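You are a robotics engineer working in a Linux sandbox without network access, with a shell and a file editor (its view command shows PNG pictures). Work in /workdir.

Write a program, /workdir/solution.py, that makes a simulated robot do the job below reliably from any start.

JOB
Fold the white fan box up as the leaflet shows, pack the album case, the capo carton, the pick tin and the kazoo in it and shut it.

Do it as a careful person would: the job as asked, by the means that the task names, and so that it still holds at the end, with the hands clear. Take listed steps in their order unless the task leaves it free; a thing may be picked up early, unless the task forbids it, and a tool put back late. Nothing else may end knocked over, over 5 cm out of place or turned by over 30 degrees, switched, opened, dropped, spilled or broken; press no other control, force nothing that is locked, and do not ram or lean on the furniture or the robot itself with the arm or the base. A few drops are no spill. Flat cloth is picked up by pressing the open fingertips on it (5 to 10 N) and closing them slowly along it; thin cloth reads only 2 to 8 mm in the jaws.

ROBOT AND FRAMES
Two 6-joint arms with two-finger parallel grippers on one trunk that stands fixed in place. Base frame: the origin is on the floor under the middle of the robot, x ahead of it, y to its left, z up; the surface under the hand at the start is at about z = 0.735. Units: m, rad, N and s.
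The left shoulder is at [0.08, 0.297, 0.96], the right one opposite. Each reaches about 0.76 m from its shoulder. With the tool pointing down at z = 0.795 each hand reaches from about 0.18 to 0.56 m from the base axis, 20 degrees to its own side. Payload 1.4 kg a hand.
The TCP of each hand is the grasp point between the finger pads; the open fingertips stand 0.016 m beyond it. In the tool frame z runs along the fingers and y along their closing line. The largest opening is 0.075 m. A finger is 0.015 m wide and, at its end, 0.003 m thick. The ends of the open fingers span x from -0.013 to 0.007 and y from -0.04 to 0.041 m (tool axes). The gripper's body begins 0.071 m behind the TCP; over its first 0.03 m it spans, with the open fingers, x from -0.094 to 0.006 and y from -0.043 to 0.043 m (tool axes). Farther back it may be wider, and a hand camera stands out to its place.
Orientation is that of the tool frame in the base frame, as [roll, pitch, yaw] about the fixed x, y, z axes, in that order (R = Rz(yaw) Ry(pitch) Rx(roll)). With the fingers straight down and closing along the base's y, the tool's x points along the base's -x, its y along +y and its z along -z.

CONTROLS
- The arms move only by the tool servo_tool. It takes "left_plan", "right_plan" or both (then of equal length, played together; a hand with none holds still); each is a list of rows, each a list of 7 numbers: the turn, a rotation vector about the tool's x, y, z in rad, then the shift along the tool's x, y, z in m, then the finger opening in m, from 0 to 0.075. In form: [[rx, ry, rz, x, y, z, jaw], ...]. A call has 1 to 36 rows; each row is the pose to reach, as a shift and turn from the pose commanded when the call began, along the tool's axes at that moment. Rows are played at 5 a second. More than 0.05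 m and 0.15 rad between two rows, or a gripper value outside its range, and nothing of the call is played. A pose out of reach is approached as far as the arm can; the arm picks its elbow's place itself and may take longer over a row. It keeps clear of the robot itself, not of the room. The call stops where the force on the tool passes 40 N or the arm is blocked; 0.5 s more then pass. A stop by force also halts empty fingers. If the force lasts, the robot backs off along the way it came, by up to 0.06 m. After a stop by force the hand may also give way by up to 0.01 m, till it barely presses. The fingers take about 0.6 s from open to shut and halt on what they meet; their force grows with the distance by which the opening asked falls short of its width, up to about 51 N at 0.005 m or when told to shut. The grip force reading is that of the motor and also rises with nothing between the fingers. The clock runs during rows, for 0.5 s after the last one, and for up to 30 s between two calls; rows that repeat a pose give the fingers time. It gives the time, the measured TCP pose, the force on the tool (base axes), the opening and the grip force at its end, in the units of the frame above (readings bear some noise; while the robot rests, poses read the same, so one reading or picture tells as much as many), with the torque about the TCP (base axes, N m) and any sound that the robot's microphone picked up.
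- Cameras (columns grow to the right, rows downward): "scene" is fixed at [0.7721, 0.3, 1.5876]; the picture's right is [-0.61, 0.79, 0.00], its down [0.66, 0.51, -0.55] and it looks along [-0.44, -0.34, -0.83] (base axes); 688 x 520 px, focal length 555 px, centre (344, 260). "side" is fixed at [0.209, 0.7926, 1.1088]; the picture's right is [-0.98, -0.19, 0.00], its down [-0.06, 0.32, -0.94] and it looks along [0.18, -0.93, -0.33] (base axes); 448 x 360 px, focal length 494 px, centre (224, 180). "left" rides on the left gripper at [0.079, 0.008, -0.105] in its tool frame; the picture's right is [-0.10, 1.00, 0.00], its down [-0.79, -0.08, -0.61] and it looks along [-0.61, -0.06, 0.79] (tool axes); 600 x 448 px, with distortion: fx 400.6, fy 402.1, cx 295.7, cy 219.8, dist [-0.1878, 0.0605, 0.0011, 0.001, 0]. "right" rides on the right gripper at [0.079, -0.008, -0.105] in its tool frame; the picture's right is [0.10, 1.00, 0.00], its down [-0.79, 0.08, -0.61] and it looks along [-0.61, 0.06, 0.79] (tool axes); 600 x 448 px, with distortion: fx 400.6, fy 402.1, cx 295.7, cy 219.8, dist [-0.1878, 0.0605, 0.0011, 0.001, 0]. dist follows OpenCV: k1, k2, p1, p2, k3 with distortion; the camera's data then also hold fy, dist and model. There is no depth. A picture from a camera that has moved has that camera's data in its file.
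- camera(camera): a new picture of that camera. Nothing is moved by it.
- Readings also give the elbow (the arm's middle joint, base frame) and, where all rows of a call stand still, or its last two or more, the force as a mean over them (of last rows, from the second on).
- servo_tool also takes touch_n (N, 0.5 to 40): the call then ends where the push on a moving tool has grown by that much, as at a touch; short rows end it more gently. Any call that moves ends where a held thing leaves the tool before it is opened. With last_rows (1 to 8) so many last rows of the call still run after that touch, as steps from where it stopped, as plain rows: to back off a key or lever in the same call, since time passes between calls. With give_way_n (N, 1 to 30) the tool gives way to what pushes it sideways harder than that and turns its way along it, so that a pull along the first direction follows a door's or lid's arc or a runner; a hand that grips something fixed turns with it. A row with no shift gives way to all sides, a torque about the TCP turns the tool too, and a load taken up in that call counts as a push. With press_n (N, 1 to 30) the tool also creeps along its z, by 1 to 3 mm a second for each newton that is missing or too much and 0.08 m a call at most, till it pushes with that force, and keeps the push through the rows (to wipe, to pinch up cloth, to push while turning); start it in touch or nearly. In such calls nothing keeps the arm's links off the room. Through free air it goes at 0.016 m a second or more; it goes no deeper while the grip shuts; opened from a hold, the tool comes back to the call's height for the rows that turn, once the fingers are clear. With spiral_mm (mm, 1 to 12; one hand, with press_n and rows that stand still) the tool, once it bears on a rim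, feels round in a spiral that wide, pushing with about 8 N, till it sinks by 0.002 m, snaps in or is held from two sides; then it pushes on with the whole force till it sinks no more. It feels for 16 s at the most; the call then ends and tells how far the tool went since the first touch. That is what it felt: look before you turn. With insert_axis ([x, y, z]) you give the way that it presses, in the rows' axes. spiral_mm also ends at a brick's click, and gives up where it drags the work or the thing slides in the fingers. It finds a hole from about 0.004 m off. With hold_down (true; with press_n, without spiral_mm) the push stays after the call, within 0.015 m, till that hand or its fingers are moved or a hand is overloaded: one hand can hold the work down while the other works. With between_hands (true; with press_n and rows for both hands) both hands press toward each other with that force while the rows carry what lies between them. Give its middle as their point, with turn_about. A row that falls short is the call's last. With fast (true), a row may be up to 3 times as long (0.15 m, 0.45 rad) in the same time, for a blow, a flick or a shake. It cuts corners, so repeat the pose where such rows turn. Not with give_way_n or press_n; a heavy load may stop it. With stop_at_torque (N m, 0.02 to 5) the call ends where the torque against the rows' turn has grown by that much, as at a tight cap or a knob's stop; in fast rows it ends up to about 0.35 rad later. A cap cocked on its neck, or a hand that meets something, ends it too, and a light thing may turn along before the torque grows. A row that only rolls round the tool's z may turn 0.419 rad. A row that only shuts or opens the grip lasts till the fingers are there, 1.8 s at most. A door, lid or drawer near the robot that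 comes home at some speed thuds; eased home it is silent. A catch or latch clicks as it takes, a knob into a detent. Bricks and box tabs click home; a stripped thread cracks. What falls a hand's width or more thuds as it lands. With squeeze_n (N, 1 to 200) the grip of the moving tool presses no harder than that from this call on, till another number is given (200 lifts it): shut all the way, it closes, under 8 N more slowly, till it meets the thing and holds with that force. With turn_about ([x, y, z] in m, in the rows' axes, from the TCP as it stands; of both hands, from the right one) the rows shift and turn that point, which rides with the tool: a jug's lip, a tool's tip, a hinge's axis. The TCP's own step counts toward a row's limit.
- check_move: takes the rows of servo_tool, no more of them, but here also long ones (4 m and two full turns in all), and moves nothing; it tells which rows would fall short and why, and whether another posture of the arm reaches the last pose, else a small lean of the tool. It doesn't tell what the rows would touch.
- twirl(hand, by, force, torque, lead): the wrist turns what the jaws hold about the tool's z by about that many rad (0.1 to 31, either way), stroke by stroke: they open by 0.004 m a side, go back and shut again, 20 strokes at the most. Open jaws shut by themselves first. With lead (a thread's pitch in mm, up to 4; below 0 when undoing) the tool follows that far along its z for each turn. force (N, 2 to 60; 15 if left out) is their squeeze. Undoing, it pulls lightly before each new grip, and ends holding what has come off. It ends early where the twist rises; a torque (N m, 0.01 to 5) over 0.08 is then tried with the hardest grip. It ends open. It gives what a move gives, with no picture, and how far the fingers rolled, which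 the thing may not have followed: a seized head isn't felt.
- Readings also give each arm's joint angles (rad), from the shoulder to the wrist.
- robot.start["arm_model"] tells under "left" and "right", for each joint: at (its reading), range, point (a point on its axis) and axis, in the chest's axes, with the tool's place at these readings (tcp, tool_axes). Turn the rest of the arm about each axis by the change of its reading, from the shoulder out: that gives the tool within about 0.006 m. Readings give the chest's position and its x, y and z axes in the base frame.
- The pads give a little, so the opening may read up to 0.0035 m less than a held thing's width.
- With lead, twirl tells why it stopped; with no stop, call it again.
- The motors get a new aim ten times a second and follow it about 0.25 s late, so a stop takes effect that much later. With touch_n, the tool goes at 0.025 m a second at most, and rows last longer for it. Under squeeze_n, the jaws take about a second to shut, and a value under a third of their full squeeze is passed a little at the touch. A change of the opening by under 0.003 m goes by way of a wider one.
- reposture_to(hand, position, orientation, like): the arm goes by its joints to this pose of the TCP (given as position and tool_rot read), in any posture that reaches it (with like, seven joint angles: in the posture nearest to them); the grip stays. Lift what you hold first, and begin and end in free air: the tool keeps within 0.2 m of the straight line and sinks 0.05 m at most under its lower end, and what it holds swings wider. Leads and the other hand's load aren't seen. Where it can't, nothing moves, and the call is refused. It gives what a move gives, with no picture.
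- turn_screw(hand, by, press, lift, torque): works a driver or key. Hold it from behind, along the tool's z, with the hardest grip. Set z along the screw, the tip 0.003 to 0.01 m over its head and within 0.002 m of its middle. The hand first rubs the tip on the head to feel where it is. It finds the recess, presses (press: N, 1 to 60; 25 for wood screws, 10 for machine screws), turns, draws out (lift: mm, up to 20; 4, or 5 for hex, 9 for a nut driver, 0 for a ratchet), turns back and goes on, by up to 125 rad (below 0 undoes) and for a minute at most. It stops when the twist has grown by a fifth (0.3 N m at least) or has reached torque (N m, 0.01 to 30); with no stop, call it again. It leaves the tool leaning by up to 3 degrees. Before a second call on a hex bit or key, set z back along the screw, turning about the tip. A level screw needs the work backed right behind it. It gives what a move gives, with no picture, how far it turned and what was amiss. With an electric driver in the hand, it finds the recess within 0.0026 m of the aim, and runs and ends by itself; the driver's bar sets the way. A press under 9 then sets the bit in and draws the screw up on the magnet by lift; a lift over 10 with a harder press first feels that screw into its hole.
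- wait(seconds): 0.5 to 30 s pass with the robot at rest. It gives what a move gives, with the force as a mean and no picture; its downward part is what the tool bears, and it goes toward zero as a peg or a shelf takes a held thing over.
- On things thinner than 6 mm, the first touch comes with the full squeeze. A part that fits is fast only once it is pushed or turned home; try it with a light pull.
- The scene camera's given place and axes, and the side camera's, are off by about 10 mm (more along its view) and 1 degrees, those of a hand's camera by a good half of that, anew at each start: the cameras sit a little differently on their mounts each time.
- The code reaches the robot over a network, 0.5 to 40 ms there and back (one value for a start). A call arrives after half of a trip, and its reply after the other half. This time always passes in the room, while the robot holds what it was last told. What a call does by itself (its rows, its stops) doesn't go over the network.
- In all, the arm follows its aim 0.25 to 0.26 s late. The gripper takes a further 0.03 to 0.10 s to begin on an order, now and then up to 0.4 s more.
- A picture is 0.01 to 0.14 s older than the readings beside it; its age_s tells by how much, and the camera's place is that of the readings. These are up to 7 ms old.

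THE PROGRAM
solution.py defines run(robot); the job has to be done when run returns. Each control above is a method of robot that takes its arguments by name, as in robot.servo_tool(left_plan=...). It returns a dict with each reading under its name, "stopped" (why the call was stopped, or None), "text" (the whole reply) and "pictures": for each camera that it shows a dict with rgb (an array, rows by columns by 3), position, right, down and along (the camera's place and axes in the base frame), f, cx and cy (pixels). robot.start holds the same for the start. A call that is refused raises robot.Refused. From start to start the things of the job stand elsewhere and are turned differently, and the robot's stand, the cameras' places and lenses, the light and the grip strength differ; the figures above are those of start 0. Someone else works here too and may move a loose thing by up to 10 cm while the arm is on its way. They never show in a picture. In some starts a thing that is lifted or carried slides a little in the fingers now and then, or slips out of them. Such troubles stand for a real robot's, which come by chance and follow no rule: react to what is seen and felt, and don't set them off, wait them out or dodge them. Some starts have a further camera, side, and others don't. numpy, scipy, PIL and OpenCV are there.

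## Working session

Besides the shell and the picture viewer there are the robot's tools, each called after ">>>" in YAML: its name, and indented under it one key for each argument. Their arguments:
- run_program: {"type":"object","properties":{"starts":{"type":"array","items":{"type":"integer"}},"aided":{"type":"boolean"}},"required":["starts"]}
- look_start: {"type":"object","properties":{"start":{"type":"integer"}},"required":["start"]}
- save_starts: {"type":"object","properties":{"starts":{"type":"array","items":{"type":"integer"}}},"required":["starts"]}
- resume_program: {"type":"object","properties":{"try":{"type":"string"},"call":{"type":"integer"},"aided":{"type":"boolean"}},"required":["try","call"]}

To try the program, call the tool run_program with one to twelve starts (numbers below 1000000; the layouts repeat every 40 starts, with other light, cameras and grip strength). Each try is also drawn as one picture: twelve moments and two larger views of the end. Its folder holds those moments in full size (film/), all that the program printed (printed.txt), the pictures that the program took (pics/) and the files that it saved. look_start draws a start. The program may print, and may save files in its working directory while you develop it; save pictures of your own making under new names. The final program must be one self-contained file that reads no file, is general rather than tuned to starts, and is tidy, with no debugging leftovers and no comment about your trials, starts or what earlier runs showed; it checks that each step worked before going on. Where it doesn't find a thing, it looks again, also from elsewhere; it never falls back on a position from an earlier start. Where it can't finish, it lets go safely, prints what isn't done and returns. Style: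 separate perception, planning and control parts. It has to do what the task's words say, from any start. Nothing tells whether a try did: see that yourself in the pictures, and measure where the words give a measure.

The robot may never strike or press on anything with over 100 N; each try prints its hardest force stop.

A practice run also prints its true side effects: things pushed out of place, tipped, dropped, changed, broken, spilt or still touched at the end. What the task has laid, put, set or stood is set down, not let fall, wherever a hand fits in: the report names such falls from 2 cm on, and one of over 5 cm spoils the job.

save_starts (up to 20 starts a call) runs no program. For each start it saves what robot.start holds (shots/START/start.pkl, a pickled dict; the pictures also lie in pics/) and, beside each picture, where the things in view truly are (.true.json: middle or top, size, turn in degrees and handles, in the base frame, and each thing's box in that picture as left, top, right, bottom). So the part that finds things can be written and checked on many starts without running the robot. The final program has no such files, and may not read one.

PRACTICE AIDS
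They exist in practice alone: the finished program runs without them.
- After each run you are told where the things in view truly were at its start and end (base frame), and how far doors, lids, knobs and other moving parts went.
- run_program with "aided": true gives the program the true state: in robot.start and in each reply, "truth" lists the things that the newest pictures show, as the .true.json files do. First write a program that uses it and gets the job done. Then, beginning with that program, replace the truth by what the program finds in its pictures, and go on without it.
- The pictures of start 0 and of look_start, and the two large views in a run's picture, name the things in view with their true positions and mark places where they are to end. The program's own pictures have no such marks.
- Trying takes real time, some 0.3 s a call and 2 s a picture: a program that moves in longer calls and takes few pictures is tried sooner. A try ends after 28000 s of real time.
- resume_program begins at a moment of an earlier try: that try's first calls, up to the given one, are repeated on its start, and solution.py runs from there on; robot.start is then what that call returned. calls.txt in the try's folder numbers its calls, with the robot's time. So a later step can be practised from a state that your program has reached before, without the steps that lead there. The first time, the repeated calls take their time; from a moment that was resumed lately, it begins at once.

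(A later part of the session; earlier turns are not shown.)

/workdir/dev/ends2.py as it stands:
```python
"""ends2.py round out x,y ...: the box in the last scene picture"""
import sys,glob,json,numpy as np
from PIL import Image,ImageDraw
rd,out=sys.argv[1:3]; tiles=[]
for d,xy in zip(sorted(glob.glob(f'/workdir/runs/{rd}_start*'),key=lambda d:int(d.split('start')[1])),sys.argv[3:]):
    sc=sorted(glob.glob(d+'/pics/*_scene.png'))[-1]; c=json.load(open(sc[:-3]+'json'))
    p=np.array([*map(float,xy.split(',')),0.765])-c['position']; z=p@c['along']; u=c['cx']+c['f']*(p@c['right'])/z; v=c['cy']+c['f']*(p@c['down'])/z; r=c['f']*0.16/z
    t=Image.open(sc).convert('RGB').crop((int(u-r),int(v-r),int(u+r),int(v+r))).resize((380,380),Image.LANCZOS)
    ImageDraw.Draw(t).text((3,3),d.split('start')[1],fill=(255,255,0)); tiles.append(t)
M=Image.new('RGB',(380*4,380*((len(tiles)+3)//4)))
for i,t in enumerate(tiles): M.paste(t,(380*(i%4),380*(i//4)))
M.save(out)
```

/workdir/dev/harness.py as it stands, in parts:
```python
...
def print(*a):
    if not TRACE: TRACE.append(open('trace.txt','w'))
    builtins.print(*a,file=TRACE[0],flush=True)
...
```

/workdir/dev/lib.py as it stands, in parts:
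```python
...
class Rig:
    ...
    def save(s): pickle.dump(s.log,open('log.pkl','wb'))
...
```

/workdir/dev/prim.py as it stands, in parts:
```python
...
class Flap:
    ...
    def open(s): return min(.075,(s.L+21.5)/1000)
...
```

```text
truly, parts that move: white fan box right front ear turns from 90 (shut) to 0 (open) degrees: -0 at the start, -0.6 to 135.2 on the way, 89.6 at the end; white fan box wall top turns from 90 (shut) to 0 (open) degrees: -0 at the start, -0.2 to 105.2 on the way, 80.9 at the end; white fan box front wall turns from 90 (shut) to 0 (open) degrees: -0 at the start, -1 to 90.5 on the way, 89.5 at the end; white fan box inner wall turns from 90 (shut) to 0 (open) degrees: -0 at the start, -0 to 99.2 on the way, 98.3 at the end; white fan box right side turns from 90 (shut) to 0 (open) degrees: 0 at the start, 0 to 130.1 on the way, 88.7 at the end; white fan box left front ear turns from 90 (shut) to 0 (open) degrees: -0 at the start, -0 to 139.9 on the way, 89.6 at the end; white fan box left side turns from 90 (shut) to 0 (open) degrees: 0 at the start, 0 to 131.1 on the way, 88.7 at the end; white fan box right back ear turns from 90 (shut) to 0 (open) degrees: 0 at the start, -0.4 to 150.2 on the way, 86.3 at the end
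Stopped, as the step with the album case didn't succeed. Not done: album case, capo carton, pick tin, kazoo, contents, lid.

start 158: the program ran to its end; ended at 1167 s after 487 calls; force stops 1, the hardest at 40 N; side effects: none; picture: runs/115_start158/film.png
truly, at the start (base frame, m): white fan box middle [0.382, -0.326, 0.736], turned -174.0 degrees; album case middle [0.358, 0.068, 0.754], turned -85.0 degrees; white fan box inside top [0.382, -0.328, 0.738], turned -174.0 degrees; capo carton middle [0.434, 0.076, 0.755], turned -82.0 degrees; pick tin middle [0.281, 0.06, 0.753], turned -89.0 degrees; kazoo middle [0.503, 0.083, 0.756], turned -88.0 degrees; white fan box front wall middle [0.371, -0.219, 0.736], turned to -0.0 degrees (shut 90.0, open 0.0); white fan box wall top middle [0.368, -0.189, 0.736], turned to -0.0 degrees (shut 90.0, open 0.0); white fan box inner wall middle [0.366, -0.16, 0.736], turned to -0.0 degrees (shut 90.0, open 0.0); white fan box right front ear middle [0.254, -0.231, 0.736], turned to -0.0 degrees (shut 90.0, open 0.0); white fan box right side middle [0.264, -0.338, 0.736], turned to 0.0 degrees (shut 90.0, open 0.0); white fan box left front ear middle [0.489, -0.208, 0.736], turned to -0.0 degrees (shut 90.0, open 0.0); white fan box left side middle [0.499, -0.315, 0.736], turned to 0.0 degrees (shut 90.0, open 0.0); white fan box back wall middle [0.392, -0.434, 0.736], turned to -0.0 degrees (shut 90.0, open 0.0); white fan box right back ear middle [0.275, -0.445, 0.736], turned to 0.0 degrees (shut 90.0, open 0.0); white fan box left back ear middle [0.51, -0.422, 0.736], turned to 0.0 degrees (shut 90.0, open 0.0)
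truly, at the end (base frame, m): white fan box middle [0.389, -0.143, 0.736], turned -178.0 degrees; album case middle [0.347, -0.18, 0.748], turned -92.0 degrees; white fan box inside top [0.389, -0.145, 0.738], turned -178.0 degrees; capo carton middle [0.369, -0.112, 0.749], turned 1.0 degrees; pick tin middle [0.406, -0.182, 0.747], turned -88.0 degrees; kazoo middle [0.448, -0.157, 0.75], turned -89.0 degrees; white fan box right back ear middle [0.329, -0.224, 0.763], turned to 89.5 degrees (shut 90.0, open 0.0); white fan box back wall middle [0.391, -0.226, 0.763], turned to 87.7 degrees (shut 90.0, open 0.0); white fan box right lid wing middle [0.302, -0.15, 0.768], turned to 89.8 degrees (shut 90.0, open 0.0); white fan box right side middle [0.297, -0.146, 0.763], turned to 89.5 degrees (shut 90.0, open 0.0); white fan box lid middle [0.389, -0.15, 0.788], turned to 93.2 degrees (shut 90.0, open 0.0); white fan box left back ear middle [0.454, -0.22, 0.763], turned to 89.5 degrees (shut 90.0, open 0.0); white fan box left lid wing middle [0.475, -0.145, 0.768], turned to 92.1 degrees (shut 90.0, open 0.0); white fan box left side middle [0.481, -0.14, 0.763], turned to 89.5 degrees (shut 90.0, open 0.0); white fan box right front ear middle [0.324, -0.067, 0.763], turned to 89.6 degrees (shut 90.0, open 0.0); white fan box wall top middle [0.386, -0.065, 0.79], turned to 81.5 degrees (shut 90.0, open 0.0)
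truly, parts that move: white fan box front wall turns from 90 (shut) to 0 (open) degrees: -0 at the start, -0.6 to 90.5 on the way, 89.5 at the end; white fan box wall top turns from 90 (shut) to 0 (open) degrees: -0 at the start, -0.2 to 108.6 on the way, 81.5 at the end; white fan box inner wall turns from 90 (shut) to 0 (open) degrees: -0 at the start, -0.1 to 102.6 on the way, 97.6 at the end; white fan box right front ear turns from 90 (shut) to 0 (open) degrees: -0 at the start, -1.4 to 138.4 on the way, 89.6 at the end; white fan box right side turns from 90 (shut) to 0 (open) degrees: 0 at the start, 0 to 130 on the way, 89.5 at the end; white fan box left front ear turns from 90 (shut) to 0 (open) degrees: -0 at the start, -0.1 to 143.7 on the way, 89.6 at the end; white fan box left side turns from 90 (shut) to 0 (open) degrees: 0 at the start, -0.1 to 130.8 on the way, 89.5 at the end; white fan box back wall turns from 90 (shut) to 0 (open) degrees: -0 at the start, -0.3 to 90.5 on the way, 87.7 at the end
The box is folded, packed and shut.

start 159: the program ran to its end; ended at 1128 s after 442 calls; force stops 0; side effects: none; picture: runs/115_start159/film.png
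truly, at the start (base frame, m): white fan box middle [0.321, -0.197, 0.736], turned -180.0 degrees; album case middle [0.306, 0.17, 0.754], turned -91.0 degrees; white fan box inside top [0.321, -0.198, 0.738], turned -180.0 degrees; capo carton middle [0.382, 0.17, 0.755], turned -88.0 degrees; pick tin middle [0.228, 0.17, 0.753], turned -95.0 degrees; kazoo middle [0.452, 0.17, 0.756], turned -94.0 degrees; white fan box right front ear middle [0.203, -0.089, 0.736], turned to -0.0 degrees (shut 90.0, open 0.0); white fan box front wall middle [0.321, -0.088, 0.736], turned to -0.0 degrees (shut 90.0, open 0.0); white fan box wall top middle [0.321, -0.058, 0.736], turned to -0.0 degrees (shut 90.0, open 0.0); goods board middle [0.34, 0.17, 0.739], turned -90.0 degrees; white fan box inner wall middle [0.321, -0.029, 0.736], turned to -0.0 degrees (shut 90.0, open 0.0); white fan box right side middle [0.203, -0.197, 0.736], turned to 0.0 degrees (shut 90.0, open 0.0); white fan box left front ear middle [0.439, -0.089, 0.736], turned to -0.0 degrees (shut 90.0, open 0.0); white fan box left side middle [0.439, -0.196, 0.736], turned to 0.0 degrees (shut 90.0, open 0.0); white fan box right back ear middle [0.204, -0.305, 0.736], turned to 0.0 degrees (shut 90.0, open 0.0); white fan box back wall middle [0.322, -0.305, 0.736], turned to -0.0 degrees (shut 90.0, open 0.0)
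truly, at the end (base frame, m): white fan box middle [0.408, -0.151, 0.736], turned 175.0 degrees; album case middle [0.357, -0.183, 0.748], turned -98.0 degrees; white fan box inside top [0.408, -0.153, 0.738], turned 175.0 degrees; capo carton middle [0.393, -0.117, 0.749], turned -5.0 degrees; pick tin middle [0.416, -0.199, 0.747], turned -91.0 degrees; kazoo middle [0.471, -0.165, 0.75], turned -96.0 degrees; white fan box right back ear middle [0.339, -0.224, 0.763], turned to 89.5 degrees (shut 90.0, open 0.0); white fan box back wall middle [0.401, -0.234, 0.763], turned to 87.6 degrees (shut 90.0, open 0.0); goods board middle [0.34, 0.17, 0.739], turned -90.0 degrees; white fan box right lid wing middle [0.321, -0.148, 0.769], turned to 91.1 degrees (shut 90.0, open 0.0); white fan box left back ear middle [0.463, -0.235, 0.763], turned to 89.5 degrees (shut 90.0, open 0.0); white fan box lid middle [0.407, -0.158, 0.79], turned to 92.2 degrees (shut 90.0, open 0.0); white fan box right side middle [0.316, -0.144, 0.763], turned to 89.5 degrees (shut 90.0, open 0.0); white fan box left lid wing middle [0.494, -0.162, 0.769], turned to 91.1 degrees (shut 90.0, open 0.0); white fan box left side middle [0.499, -0.159, 0.763], turned to 89.5 degrees (shut 90.0, open 0.0); white fan box wall top middle [0.414, -0.073, 0.79], turned to 81.4 degrees (shut 90.0, open 0.0)
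truly, parts that move: white fan box right front ear turns from 90 (shut) to 0 (open) degrees: -0 at the start, -0 to 140.1 on the way, 89.6 at the end; white fan box front wall turns from 90 (shut) to 0 (open) degrees: -0 at the start, -0.9 to 90.5 on the way, 89.5 at the end; white fan box wall top turns from 90 (shut) to 0 (open) degrees: -0 at the start, -0.1 to 108.5 on the way, 81.4 at the end; white fan box inner wall turns from 90 (shut) to 0 (open) degrees: -0 at the start, -0 to 108.8 on the way, 97.7 at the end; white fan box right side turns from 90 (shut) to 0 (open) degrees: 0 at the start, 0 to 128.5 on the way, 89.5 at the end; white fan box left front ear turns from 90 (shut) to 0 (open) degrees: -0 at the start, -0.1 to 135.4 on the way, 89.6 at the end; white fan box left side turns from 90 (shut) to 0 (open) degrees: 0 at the start, 0 to 132.1 on the way, 89.5 at the end; white fan box right back ear turns from 90 (shut) to 0 (open) degrees: 0 at the start, -0.5 to 151.4 on the way, 89.5 at the end
The box is folded, packed and shut.

start 160: the program ran to its end; ended at 1010 s after 395 calls; force stops 0; side effects: none; picture: runs/115_start160/film.png
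truly, at the start (base frame, m): white fan box middle [0.335, -0.064, 0.736], turned -172.0 degrees; album case middle [0.357, 0.255, 0.754], turned -84.0 degrees; white fan box inside top [0.335, -0.066, 0.738], turned -172.0 degrees; capo carton middle [0.432, 0.265, 0.755], turned -81.0 degrees; pick tin middle [0.279, 0.245, 0.753], turned -87.0 degrees; kazoo middle [0.501, 0.274, 0.756], turned -86.0 degrees; white fan box right side middle [0.218, -0.081, 0.736], turned to 0.0 degrees (shut 90.0, open 0.0); white fan box right front ear middle [0.203, 0.026, 0.736], turned to -0.0 degrees (shut 90.0, open 0.0); white fan box front wall middle [0.32, 0.043, 0.736], turned to -0.0 degrees (shut 90.0, open 0.0); white fan box wall top middle [0.316, 0.073, 0.736], turned to -0.0 degrees (shut 90.0, open 0.0); goods board middle [0.39, 0.259, 0.739], turned -82.0 degrees; white fan box inner wall middle [0.312, 0.102, 0.736], turned to 0.0 degrees (shut 90.0, open 0.0); white fan box right back ear middle [0.233, -0.187, 0.736], turned to 0.0 degrees (shut 90.0, open 0.0); white fan box back wall middle [0.35, -0.171, 0.736], turned to -0.0 degrees (shut 90.0, open 0.0); white fan box left side middle [0.452, -0.048, 0.736], turned to 0.0 degrees (shut 90.0, open 0.0); white fan box left front ear middle [0.437, 0.059, 0.736], turned to -0.0 degrees (shut 90.0, open 0.0)
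truly, at the end (base frame, m): white fan box middle [0.491, -0.004, 0.736], turned 157.0 degrees; album case middle [0.436, -0.019, 0.748], turned -116.0 degrees; white fan box inside top [0.49, -0.005, 0.738], turned 157.0 degrees; capo carton middle [0.481, 0.036, 0.749], turned -23.0 degrees; pick tin middle [0.486, -0.048, 0.747], turned -110.0 degrees; kazoo middle [0.541, -0.032, 0.75], turned -116.0 degrees; goods board middle [0.39, 0.259, 0.739], turned -82.0 degrees; white fan box right front ear middle [0.465, 0.093, 0.763], turned to 89.6 degrees (shut 90.0, open 0.0); white fan box back wall middle [0.458, -0.08, 0.763], turned to 87.6 degrees (shut 90.0, open 0.0); white fan box right back ear middle [0.403, -0.051, 0.763], turned to 89.5 degrees (shut 90.0, open 0.0); white fan box right side middle [0.407, 0.033, 0.763], turned to 89.5 degrees (shut 90.0, open 0.0); white fan box right lid wing middle [0.41, 0.027, 0.769], turned to 90.2 degrees (shut 90.0, open 0.0); white fan box wall top middle [0.522, 0.068, 0.79], turned to 81.2 degrees (shut 90.0, open 0.0)
truly, parts that move: white fan box right side turns from 90 (shut) to 0 (open) degrees: 0 at the start, 0 to 129.9 on the way, 89.5 at the end; white fan box right front ear turns from 90 (shut) to 0 (open) degrees: -0 at the start, -0.2 to 142.2 on the way, 89.6 at the end; white fan box front wall turns from 90 (shut) to 0 (open) degrees: -0 at the start, -0.8 to 90.7 on the way, 89.5 at the end; white fan box wall top turns from 90 (shut) to 0 (open) degrees: -0 at the start, -0.1 to 108 on the way, 81.2 at the end; white fan box inner wall turns from 90 (shut) to 0 (open) degrees: 0 at the start, 0 to 108.9 on the way, 97.9 at the end; white fan box right back ear turns from 90 (shut)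 to 0 (open) degrees: 0 at the start, -0.3 to 150 on the way, 89.5 at the end; white fan box back wall turns from 90 (shut) to 0 (open) degrees: -0 at the start, -0.3 to 90.5 on the way, 87.6 at the end; white fan box left side turns from 90 (shut) to 0 (open) degrees: 0 at the start, 0 to 131.4 on the way, 89.5 at the end
The box is folded, packed and shut.

start 161: the program ran to its end; ended at 1178 s after 471 calls; force stops 0; side effects: none; picture: runs/115_start161/film.png
truly, at the start (base frame, m): white fan box middle [0.456, -0.089, 0.736], turned -164.0 degrees; album case middle [0.408, 0.247, 0.754], turned -84.0 degrees; white fan box inside top [0.456, -0.09, 0.738], turned -164.0 degrees; capo carton middle [0.483, 0.257, 0.755], turned -81.0 degrees; pick tin middle [0.33, 0.238, 0.753], turned -87.0 degrees; kazoo middle [0.553, 0.265, 0.756], turned -87.0 degrees; white fan box right front ear middle [0.312, -0.019, 0.736], turned to -0.0 degrees (shut 90.0, open 0.0); white fan box right side middle [0.342, -0.122, 0.736], turned to 0.0 degrees (shut 90.0, open 0.0); white fan box front wall middle [0.426, 0.015, 0.736], turned to -0.0 degrees (shut 90.0, open 0.0); white fan box wall top middle [0.417, 0.044, 0.736], turned to -0.0 degrees (shut 90.0, open 0.0); white fan box inner wall middle [0.409, 0.072, 0.736], turned to -0.0 degrees (shut 90.0, open 0.0); white fan box right back ear middle [0.373, -0.225, 0.736], turned to 0.0 degrees (shut 90.0, open 0.0); white fan box back wall middle [0.486, -0.193, 0.736], turned to -0.0 degrees (shut 90.0, open 0.0); white fan box left front ear middle [0.539, 0.047, 0.736], turned to -0.0 degrees (shut 90.0, open 0.0); white fan box left side middle [0.569, -0.056, 0.736],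 turned to 0.0 degrees (shut 90.0, open 0.0); white fan box right lid wing middle [0.413, -0.325, 0.736], turned to 0.0 degrees (shut 90.0, open 0.0)
truly, at the end (base frame, m): white fan box middle [0.429, -0.063, 0.736], turned 168.0 degrees; album case middle [0.38, -0.089, 0.748], turned -101.0 degrees; white fan box inside top [0.429, -0.065, 0.738], turned 168.0 degrees; capo carton middle [0.417, -0.026, 0.749], turned -12.0 degrees; pick tin middle [0.436, -0.103, 0.747], turned -100.0 degrees; kazoo middle [0.485, -0.085, 0.75], turned -100.0 degrees; goods board middle [0.442, 0.251, 0.739], turned -83.0 degrees; white fan box right back ear middle [0.352, -0.127, 0.763], turned to 89.5 degrees (shut 90.0, open 0.0); white fan box back wall middle [0.412, -0.144, 0.763], turned to 87.6 degrees (shut 90.0, open 0.0); white fan box left back ear middle [0.474, -0.152, 0.763], turned to 89.5 degrees (shut 90.0, open 0.0); white fan box lid middle [0.428, -0.07, 0.789], turned to 92.9 degrees (shut 90.0, open 0.0); white fan box right lid wing middle [0.344, -0.049, 0.768], turned to 91.4 degrees (shut 90.0, open 0.0); white fan box right side middle [0.339, -0.044, 0.763], turned to 89.7 degrees (shut 90.0, open 0.0); white fan box left lid wing middle [0.512, -0.084, 0.768], turned to 93.7 degrees (shut 90.0, open 0.0)
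truly, parts that move: white fan box right front ear turns from 90 (shut) to 0 (open) degrees: -0 at the start, -0 to 135.5 on the way, 89.6 at the end; white fan box right side turns from 90 (shut) to 0 (open) degrees: 0 at the start, 0 to 129.7 on the way, 89.7 at the end; white fan box front wall turns from 90 (shut) to 0 (open) degrees: -0 at the start, -1.1 to 90.5 on the way, 89.5 at the end; white fan box wall top turns from 90 (shut) to 0 (open) degrees: -0 at the start, -0.2 to 108.6 on the way, 81.5 at the end; white fan box inner wall turns from 90 (shut) to 0 (open) degrees: -0 at the start, -0 to 108 on the way, 97.7 at the end; white fan box right back ear turns from 90 (shut) to 0 (open) degrees: 0 at the start, 0 to 148.2 on the way, 89.5 at the end; white fan box back wall turns from 90 (shut) to 0 (open) degrees: -0 at the start, -0.3 to 90.5 on the way, 87.6 at the end; white fan box left front ear turns from 90 (shut) to 0 (open) degrees: -0 at the start, -0.3 to 139.4 on the way, 89.6 at the end
The box is folded, packed and shut.

start 162: the program ran to its end; ended at 1053 s after 418 calls; force stops 0; side effects: none; picture: runs/115_start162/film.png
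truly, at the start (base frame, m): white fan box middle [0.492, -0.146, 0.736], turned -147.0 degrees; album case middle [0.506, 0.22, 0.754], turned -91.0 degrees; white fan box inside top [0.493, -0.148, 0.738], turned -147.0 degrees; capo carton middle [0.582, 0.22, 0.755], turned -88.0 degrees; pick tin middle [0.428, 0.22, 0.753], turned -94.0 degrees; kazoo middle [0.652, 0.22, 0.756], turned -94.0 degrees; white fan box right front ear middle [0.334, -0.121, 0.736], turned to -0.0 degrees (shut 90.0, open 0.0); white fan box wall top middle [0.416, -0.031, 0.736], turned to -0.0 degrees (shut 90.0, open 0.0); white fan box front wall middle [0.433, -0.056, 0.736], turned to -0.0 degrees (shut 90.0, open 0.0); white fan box inner wall middle [0.4, -0.006, 0.736], turned to -0.0 degrees (shut 90.0, open 0.0); white fan box right side middle [0.393, -0.211, 0.736], turned to 0.0 degrees (shut 90.0, open 0.0); white fan box left front ear middle [0.532, 0.008, 0.736], turned to -0.0 degrees (shut 90.0, open 0.0); white fan box right back ear middle [0.453, -0.301, 0.736], turned to 0.0 degrees (shut 90.0, open 0.0); white fan box back wall middle [0.552, -0.237, 0.736], turned to -0.0 degrees (shut 90.0, open 0.0); white fan box left side middle [0.591, -0.081, 0.736], turned to 0.0 degrees (shut 90.0, open 0.0); white fan box left back ear middle [0.65, -0.171, 0.736], turned to 0.0 degrees (shut 90.0, open 0.0)
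truly, at the end (base frame, m): white fan box middle [0.397, -0.006, 0.736], turned -178.0 degrees; album case middle [0.35, -0.043, 0.748], turned -89.0 degrees; white fan box inside top [0.397, -0.007, 0.738], turned -178.0 degrees; capo carton middle [0.376, 0.022, 0.749], turned 3.0 degrees; pick tin middle [0.413, -0.044, 0.747], turned -87.0 degrees; kazoo middle [0.454, -0.012, 0.75], turned 92.0 degrees; white fan box right back ear middle [0.338, -0.086, 0.763], turned to 89.5 degrees (shut 90.0, open 0.0); white fan box wall top middle [0.395, 0.073, 0.79], turned to 81.6 degrees (shut 90.0, open 0.0); white fan box back wall middle [0.4, -0.088, 0.763], turned to 87.6 degrees (shut 90.0, open 0.0); white fan box right front ear middle [0.332, 0.07, 0.763], turned to 89.6 degrees (shut 90.0, open 0.0); white fan box front wall middle [0.395, 0.076, 0.763], turned to 89.5 degrees (shut 90.0, open 0.0); goods board middle [0.54, 0.22, 0.739], turned -90.0 degrees; white fan box inner wall middle [0.395, 0.069, 0.764], turned to 97.6 degrees (shut 90.0, open 0.0); white fan box lid flap middle [0.395, 0.064, 0.766], turned to 87.0 degrees (shut 90.0, open 0.0); white fan box left back ear middle [0.462, -0.082, 0.763], turned to 89.5 degrees (shut 90.0, open 0.0); white fan box left front ear middle [0.457, 0.075, 0.763], turned to 89.6 degrees (shut 90.0, open 0.0)
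truly, parts that move: white fan box right front ear turns from 90 (shut) to 0 (open) degrees: -0 at the start, -0.8 to 140.7 on the way, 89.6 at the end; white fan box wall top turns from 90 (shut) to 0 (open) degrees: -0 at the start, -0.1 to 107.3 on the way, 81.6 at the end; white fan box front wall turns from 90 (shut) to 0 (open) degrees: -0 at the start, -0.1 to 90.5 on the way, 89.5 at the end; white fan box inner wall turns from 90 (shut) to 0 (open) degrees: -0 at the start, -0.1 to 98.5 on the way, 97.6 at the end; white fan box right side turns from 90 (shut) to 0 (open) degrees: 0 at the start, 0 to 130.3 on the way, 89.7 at the end; white fan box left front ear turns from 90 (shut) to 0 (open) degrees: -0 at the start, -0 to 134.6 on the way, 89.6 at the end; white fan box right back ear turns from 90 (shut) to 0 (open) degrees: 0 at the start, -1 to 158.8 on the way, 89.5 at the end; white fan box back wall turns from 90 (shut) to 0 (open) degrees: -0 at the start, -0.5 to 90.5 on the way, 87.6 at the end
The box is folded, packed and shut.

start 163: the program ran to its end; ended at 1146 s after 482 calls; force stops 2, the hardest at 40 N; side effects: none; picture: runs/115_start163/film.png
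truly, at the start (base frame, m): white fan box middle [0.347, -0.075, 0.736], turned 145.0 degrees; album case middle [0.359, 0.218, 0.754], turned -88.0 degrees; white fan box inside top [0.346, -0.076, 0.738], turned 145.0 degrees; capo carton middle [0.434, 0.222, 0.755], turned -85.0 degrees; pick tin middle [0.281, 0.213, 0.753], turned -91.0 degrees; kazoo middle [0.504, 0.227, 0.756], turned -91.0 degrees; goods board middle [0.393, 0.22, 0.739], turned -87.0 degrees; white fan box right front ear middle [0.313, 0.081, 0.736], turned to -0.0 degrees (shut 90.0, open 0.0); white fan box right side middle [0.251, -0.007, 0.736], turned to 0.0 degrees (shut 90.0, open 0.0); white fan box right back ear middle [0.189, -0.095, 0.736], turned to 0.0 degrees (shut 90.0, open 0.0); white fan box back wall middle [0.285, -0.163, 0.736], turned to -0.0 degrees (shut 90.0, open 0.0); white fan box inner wall middle [0.444, 0.062, 0.736], turned to -0.0 degrees (shut 90.0, open 0.0); white fan box wall top middle [0.427, 0.038, 0.736], turned to -0.0 degrees (shut 90.0, open 0.0); white fan box front wall middle [0.41, 0.014, 0.736], turned to -0.0 degrees (shut 90.0, open 0.0); white fan box right lid wing middle [0.136, -0.188, 0.736], turned to 0.0 degrees (shut 90.0, open 0.0); white fan box lid middle [0.226, -0.247, 0.736], turned to -0.0 degrees (shut 90.0, open 0.0)
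truly, at the end (base frame, m): white fan box middle [0.412, -0.141, 0.736], turned 177.0 degrees; album case middle [0.364, -0.175, 0.748], turned -93.0 degrees; white fan box inside top [0.412, -0.143, 0.738], turned 177.0 degrees; capo carton middle [0.391, -0.108, 0.749], turned -4.0 degrees; pick tin middle [0.422, -0.185, 0.747], turned -90.0 degrees; kazoo middle [0.468, -0.15, 0.75], turned -95.0 degrees; white fan box right back ear middle [0.345, -0.216, 0.763], turned to 89.6 degrees (shut 90.0, open 0.0); white fan box back wall middle [0.407, -0.223, 0.763], turned to 90.0 degrees (shut 90.0, open 0.0); goods board middle [0.392, 0.221, 0.739], turned -87.0 degrees; white fan box left back ear middle [0.469, -0.223, 0.763], turned to 89.6 degrees (shut 90.0, open 0.0); white fan box right lid wing middle [0.324, -0.138, 0.766], turned to 88.1 degrees (shut 90.0, open 0.0); white fan box lid middle [0.412, -0.146, 0.786], turned to 92.4 degrees (shut 90.0, open 0.0); white fan box right side middle [0.32, -0.136, 0.763], turned to 89.5 degrees (shut 90.0, open 0.0); white fan box left lid wing middle [0.498, -0.149, 0.766], turned to 91.8 degrees (shut 90.0, open 0.0); white fan box left side middle [0.503, -0.147, 0.763], turned to 89.5 degrees (shut 90.0, open 0.0); white fan box wall top middle [0.417, -0.063, 0.79], turned to 82.3 degrees (shut 90.0, open 0.0)
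truly, parts that move: white fan box right front ear turns from 90 (shut) to 0 (open) degrees: -0 at the start, -0 to 139.5 on the way, 89.6 at the end; white fan box right side turns from 90 (shut) to 0 (open) degrees: 0 at the start, 0 to 127.1 on the way, 89.5 at the end; white fan box right back ear turns from 90 (shut) to 0 (open) degrees: 0 at the start, -0.4 to 148.8 on the way, 89.6 at the end; white fan box back wall turns from 90 (shut) to 0 (open) degrees: -0 at the start, -0.3 to 90.5 on the way, 90 at the end; white fan box inner wall turns from 90 (shut) to 0 (open) degrees: -0 at the start, -0 to 108.8 on the way, 96.9 at the end; white fan box wall top turns from 90 (shut) to 0 (open) degrees: -0 at the start, -0.2 to 107.2 on the way, 82.3 at the end; white fan box front wall turns from 90 (shut) to 0 (open) degrees: -0 at the start, -0.4 to 90.7 on the way, 89.5 at the end; white fan box right lid wing turns from 90 (shut) to 0 (open) degrees: 0 at the start, 0 to 147.5 on the way, 88.1 at the end
The box is folded, packed and shut.

start 164: the program ran to its end; ended at 1062 s after 430 calls; force stops 0; side effects: none; picture: runs/115_start164/film.png
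truly, at the start (base frame, m): white fan box middle [0.381, -0.185, 0.736], turned 138.0 degrees; album case middle [0.356, 0.17, 0.754], turned -91.0 degrees; white fan box inside top [0.38, -0.186, 0.738], turned 138.0 degrees; capo carton middle [0.432, 0.17, 0.755], turned -88.0 degrees; pick tin middle [0.278, 0.17, 0.753], turned -95.0 degrees; kazoo middle [0.502, 0.17, 0.756], turned -94.0 degrees; white fan box right side middle [0.293, -0.106, 0.736], turned to 0.0 degrees (shut 90.0, open 0.0); white fan box right front ear middle [0.365, -0.026, 0.736], turned to -0.0 degrees (shut 90.0, open 0.0); white fan box right back ear middle [0.221, -0.186, 0.736], turned to 0.0 degrees (shut 90.0, open 0.0); white fan box front wall middle [0.453, -0.104, 0.736], turned to -0.0 degrees (shut 90.0, open 0.0); white fan box back wall middle [0.309, -0.266, 0.736], turned to -0.0 degrees (shut 90.0, open 0.0); white fan box wall top middle [0.473, -0.082, 0.736], turned to -0.0 degrees (shut 90.0, open 0.0); goods board middle [0.39, 0.17, 0.739], turned -90.0 degrees; white fan box inner wall middle [0.493, -0.06, 0.736], turned to 0.0 degrees (shut 90.0, open 0.0); white fan box left side middle [0.469, -0.263, 0.736], turned to -0.0 degrees (shut 90.0, open 0.0); white fan box right lid wing middle [0.158, -0.273, 0.736], turned to 0.0 degrees (shut 90.0, open 0.0)
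truly, at the end (base frame, m): white fan box middle [0.395, -0.087, 0.736], turned 173.0 degrees; album case middle [0.349, -0.117, 0.748], turned -100.0 degrees; white fan box inside top [0.395, -0.089, 0.738], turned 173.0 degrees; capo carton middle [0.378, -0.054, 0.749], turned -7.0 degrees; pick tin middle [0.406, -0.129, 0.747], turned -95.0 degrees; kazoo middle [0.454, -0.104, 0.75], turned -96.0 degrees; white fan box right back ear middle [0.324, -0.158, 0.763], turned to 89.5 degrees (shut 90.0, open 0.0); white fan box back wall middle [0.386, -0.169, 0.763], turned to 87.7 degrees (shut 90.0, open 0.0); goods board middle [0.39, 0.17, 0.739], turned -90.0 degrees; white fan box left back ear middle [0.448, -0.172, 0.763], turned to 89.5 degrees (shut 90.0, open 0.0); white fan box lid middle [0.394, -0.094, 0.788], turned to 93.2 degrees (shut 90.0, open 0.0); white fan box right lid wing middle [0.309, -0.081, 0.768], turned to 91.8 degrees (shut 90.0, open 0.0); white fan box right side middle [0.304, -0.077, 0.763], turned to 89.7 degrees (shut 90.0, open 0.0); white fan box left lid wing middle [0.48, -0.101, 0.768], turned to 92.3 degrees (shut 90.0, open 0.0); white fan box left side middle [0.486, -0.098, 0.763], turned to 89.7 degrees (shut 90.0, open 0.0)
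truly, parts that move: white fan box right side turns from 90 (shut) to 0 (open) degrees: 0 at the start, 0 to 128.9 on the way, 89.7 at the end; white fan box right front ear turns from 90 (shut) to 0 (open) degrees: -0 at the start, -0.5 to 141 on the way, 89.6 at the end; white fan box right back ear turns from 90 (shut) to 0 (open) degrees: 0 at the start, 0 to 150.4 on the way, 89.5 at the end; white fan box front wall turns from 90 (shut) to 0 (open) degrees: -0 at the start, -0.2 to 90.8 on the way, 89.5 at the end; white fan box back wall turns from 90 (shut) to 0 (open) degrees: -0 at the start, -0.5 to 90.5 on the way, 87.7 at the end; white fan box wall top turns from 90 (shut) to 0 (open) degrees: -0 at the start, -0.1 to 108.4 on the way, 82.7 at the end; white fan box inner wall turns from 90 (shut) to 0 (open) degrees: 0 at the start, 0 to 98 on the way, 96.4 at the end; white fan box left side turns from 90 (shut) to 0 (open) degrees: -0 at the start, -0 to 129.9 on the way, 89.7 at the end
The box is folded, packed and shut.

start 165: the program ran to its end; ended at 1042 s after 412 calls; force stops 0; side effects: none; picture: runs/115_start165/film.png
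truly, at the start (base frame, m): white fan box middle [0.381, -0.148, 0.736], turned -152.0 degrees; album case middle [0.356, 0.17, 0.754], turned -91.0 degrees; white fan box inside top [0.381, -0.149, 0.738], turned -152.0 degrees; capo carton middle [0.432, 0.17, 0.755], turned -88.0 degrees; pick tin middle [0.278, 0.17, 0.753], turned -95.0 degrees; kazoo middle [0.502, 0.17, 0.756], turned -94.0 degrees; goods board middle [0.39, 0.17, 0.739], turned -90.0 degrees; white fan box wall top middle [0.315, -0.026, 0.736], turned to -0.0 degrees (shut 90.0, open 0.0); white fan box front wall middle [0.329, -0.053, 0.736], turned to -0.0 degrees (shut 90.0, open 0.0); white fan box inner wall middle [0.301, -0.001, 0.736], turned to -0.0 degrees (shut 90.0, open 0.0); white fan box right front ear middle [0.226, -0.11, 0.736], turned to -0.0 degrees (shut 90.0, open 0.0); white fan box right side middle [0.277, -0.204, 0.736], turned to 0.0 degrees (shut 90.0, open 0.0); white fan box left front ear middle [0.433, 0.003, 0.736], turned to -0.0 degrees (shut 90.0, open 0.0); white fan box left side middle [0.484, -0.092, 0.736], turned to 0.0 degrees (shut 90.0, open 0.0); white fan box back wall middle [0.432, -0.243, 0.736], turned to -0.0 degrees (shut 90.0, open 0.0); white fan box right back ear middle [0.328, -0.299, 0.736], turned to 0.0 degrees (shut 90.0, open 0.0)
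truly, at the end (base frame, m): white fan box middle [0.404, -0.098, 0.736], turned 180.0 degrees; album case middle [0.358, -0.133, 0.748], turned -94.0 degrees; white fan box inside top [0.404, -0.1, 0.738], turned 180.0 degrees; capo carton middle [0.379, -0.065, 0.749], turned 0.0 degrees; pick tin middle [0.418, -0.139, 0.747], turned -88.0 degrees; kazoo middle [0.463, -0.098, 0.75], turned -90.0 degrees; white fan box right back ear middle [0.341, -0.176, 0.763], turned to 89.5 degrees (shut 90.0, open 0.0); white fan box back wall middle [0.404, -0.181, 0.763], turned to 87.6 degrees (shut 90.0, open 0.0); goods board middle [0.39, 0.17, 0.739], turned -90.0 degrees; white fan box right lid wing middle [0.318, -0.101, 0.769], turned to 92.4 degrees (shut 90.0, open 0.0); white fan box left back ear middle [0.466, -0.177, 0.763], turned to 89.5 degrees (shut 90.0, open 0.0); white fan box lid middle [0.404, -0.105, 0.789], turned to 92.6 degrees (shut 90.0, open 0.0); white fan box right side middle [0.312, -0.097, 0.763], turned to 89.5 degrees (shut 90.0, open 0.0); white fan box left lid wing middle [0.49, -0.102, 0.769], turned to 92.5 degrees (shut 90.0, open 0.0); white fan box left side middle [0.496, -0.098, 0.763], turned to 89.5 degrees (shut 90.0, open 0.0)
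truly, parts that move: white fan box wall top turns from 90 (shut) to 0 (open) degrees: -0 at the start, -0.1 to 106.8 on the way, 84 at the end; white fan box front wall turns from 90 (shut) to 0 (open) degrees: -0 at the start, -0.6 to 90.5 on the way, 89.5 at the end; white fan box inner wall turns from 90 (shut) to 0 (open) degrees: -0 at the start, -0 to 108.1 on the way, 95.2 at the end; white fan box right front ear turns from 90 (shut) to 0 (open) degrees: -0 at the start, -0 to 140.4 on the way, 89.6 at the end; white fan box right side turns from 90 (shut) to 0 (open) degrees: 0 at the start, 0 to 128.6 on the way, 89.5 at the end; white fan box left front ear turns from 90 (shut) to 0 (open) degrees: -0 at the start, -0 to 133.3 on the way, 89.6 at the end; white fan box left side turns from 90 (shut) to 0 (open) degrees: 0 at the start, 0 to 130.7 on the way, 89.5 at the end; white fan box back wall turns from 90 (shut) to 0 (open) degrees: -0 at the start, -1 to 90.5 on the way, 87.6 at the end
The box is folded, packed and shut.

start 166: the program ran to its end; ended at 1117 s after 455 calls; force stops 0; side effects: none; picture: runs/115_start166/film.png
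truly, at the start (base frame, m): white fan box middle [0.452, -0.175, 0.736], turned -179.0 degrees; album case middle [0.406, 0.12, 0.754], turned -91.0 degrees; white fan box inside top [0.452, -0.177, 0.738], turned -179.0 degrees; capo carton middle [0.482, 0.12, 0.755], turned -88.0 degrees; pick tin middle [0.328, 0.12, 0.753], turned -95.0 degrees; kazoo middle [0.552, 0.12, 0.756], turned -94.0 degrees; white fan box right side middle [0.334, -0.178, 0.736], turned to 0.0 degrees (shut 90.0, open 0.0); white fan box right back ear middle [0.337, -0.286, 0.736], turned to 0.0 degrees (shut 90.0, open 0.0); white fan box right front ear middle [0.332, -0.071, 0.736], turned to -0.0 degrees (shut 90.0, open 0.0); white fan box back wall middle [0.455, -0.284, 0.736], turned to -0.0 degrees (shut 90.0, open 0.0); white fan box front wall middle [0.45, -0.067, 0.736], turned to -0.0 degrees (shut 90.0, open 0.0); white fan box wall top middle [0.449, -0.037, 0.736], turned to -0.0 degrees (shut 90.0, open 0.0); white fan box right lid wing middle [0.35, -0.392, 0.736], turned to 0.0 degrees (shut 90.0, open 0.0); white fan box inner wall middle [0.448, -0.008, 0.736], turned to -0.0 degrees (shut 90.0, open 0.0); white fan box lid middle [0.457, -0.387, 0.736], turned to 0.0 degrees (shut 90.0, open 0.0); white fan box left side middle [0.57, -0.173, 0.736], turned to 0.0 degrees (shut 90.0, open 0.0)
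truly, at the end (base frame, m): white fan box middle [0.421, -0.133, 0.736], turned 169.0 degrees; album case middle [0.372, -0.16, 0.748], turned -102.0 degrees; white fan box inside top [0.421, -0.135, 0.738], turned 169.0 degrees; capo carton middle [0.412, -0.098, 0.749], turned -12.0 degrees; pick tin middle [0.427, -0.178, 0.747], turned -101.0 degrees; kazoo middle [0.477, -0.159, 0.75], turned -102.0 degrees; white fan box right back ear middle [0.345, -0.198, 0.763], turned to 89.5 degrees (shut 90.0, open 0.0); white fan box back wall middle [0.405, -0.214, 0.763], turned to 87.6 degrees (shut 90.0, open 0.0); white fan box left back ear middle [0.467, -0.222, 0.763], turned to 89.5 degrees (shut 90.0, open 0.0); white fan box lid middle [0.42, -0.14, 0.79], turned to 92.3 degrees (shut 90.0, open 0.0); white fan box right lid wing middle [0.336, -0.12, 0.769], turned to 91.3 degrees (shut 90.0, open 0.0); white fan box right side middle [0.331, -0.115, 0.763], turned to 89.5 degrees (shut 90.0, open 0.0); white fan box left lid wing middle [0.505, -0.154, 0.769], turned to 91.4 degrees (shut 90.0, open 0.0); white fan box left side middle [0.511, -0.151, 0.763], turned to 89.5 degrees (shut 90.0, open 0.0); goods board middle [0.44, 0.12, 0.739], turned -90.0 degrees; white fan box wall top middle [0.437, -0.056, 0.79], turned to 81.2 degrees (shut 90.0, open 0.0)
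truly, parts that move: white fan box right side turns from 90 (shut) to 0 (open) degrees: 0 at the start, 0 to 129.2 on the way, 89.5 at the end; white fan box right back ear turns from 90 (shut) to 0 (open) degrees: 0 at the start, -0.4 to 148.9 on the way, 89.5 at the end; white fan box right front ear turns from 90 (shut) to 0 (open) degrees: -0 at the start, -0.2 to 142.2 on the way, 89.6 at the end; white fan box back wall turns from 90 (shut) to 0 (open) degrees: -0 at the start, -0.3 to 90.5 on the way, 87.6 at the end; white fan box front wall turns from 90 (shut) to 0 (open) degrees: -0 at the start, -0.2 to 90.7 on the way, 89.5 at the end; white fan box wall top turns from 90 (shut) to 0 (open) degrees: -0 at the start, -0.1 to 107.8 on the way, 81.2 at the end; white fan box right lid wing turns from 90 (shut) to 0 (open) degrees: 0 at the start, 0 to 155.2 on the way, 91.3 at the end; white fan box inner wall turns from 90 (shut) to 0 (open) degrees: -0 at the start, -0.1 to 109.2 on the way, 97.9 at the end
The box is folded, packed and shut.
```

```bash
cd /workdir; python dev/ends2.py 115 /tmp/ends115.png .408,-.109 .402,-.096 .399,-.088 .389,-.143 .408,-.151 .491,-.004 .429,-.063 .397,-.006 .412,-.141 .395,-.087 .404,-.098 .421,-.133; python - <<'E'
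from PIL import Image, ImageDraw
import glob
fs=sorted(glob.glob('runs/115_start157/pics/*.png'),key=lambda f:int(f.split('/')[-1].split('_')[0]))
print(len(fs),[f.split('/')[-1][:-4] for f in fs[-40:]])
W=Image.new('RGB',(4*500,3*374))
for i,f in enumerate(fs[-12:]):
    im=Image.open(f).convert('RGB').resize((500,374)); ImageDraw.Draw(im).text((4,4),f.split('/')[-1],fill='yellow'); W.paste(im,((i%4)*500,(i//4)*374))
W.save('/tmp/a157.png')
E
grep -n "def make_room" -B2 -A60 src/l_worker.py
```

```text
434 ['999_left', '1001_left', '1003_left', '1006_right', '1008_right', '1011_left', '1013_left', '1015_left', '1017_scene', '1019_left', '1021_left', '1023_left', '1025_left', '1028_right', '1030_right', '1033_left', '1035_left', '1037_left', '1039_scene', '1041_left', '1043_left', '1045_left', '1047_left', '1050_right', '1052_right', '1055_left', '1057_left', '1059_left', '1061_scene', '1063_left', '1065_left', '1067_left', '1069_left', '1072_right', '1074_right', '1077_left', '1079_left', '1081_left', '1083_scene', '1085_left']
265-        self.look(*["scene"] * bool(self.doubts), part.hand)
266-
267:    def make_room(self, stage, tasks):
268-        """Slides the box until the hands can do the tasks that are left of a stage."""
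269-        names = list(self.planner.stages)
270-        later = [self.planner.stages[name] for name in names[names.index(stage) + 1:][:5]]
271-        for attempt in range(5):
272-            worth = self.planner.rate(tasks, self.tracker.belief["box"])
273-            if worth > 9 - 2 * attempt or not self.improve_place(tasks, later, worth):
274-                return
275-
276-    def improve_place(self, tasks, later, worth):
277-        """Slides the box toward a place of more worth. Tells whether there was one that a hand could go for."""
278-        can_be_pinched = bool(pinching_task(self.tracker.folds).teams[0][0])
279-        for by_dragging in (False, True) if can_be_pinched else (True,):
280-            best, goal = self.planner.best_place(tasks, later, self.tracker.folds, by_dragging)
281-            if worth > max(best - 3, 1) or goal is None:
282-                break
283-            if self.carry(goal):
284-                return True
285-        return False
```

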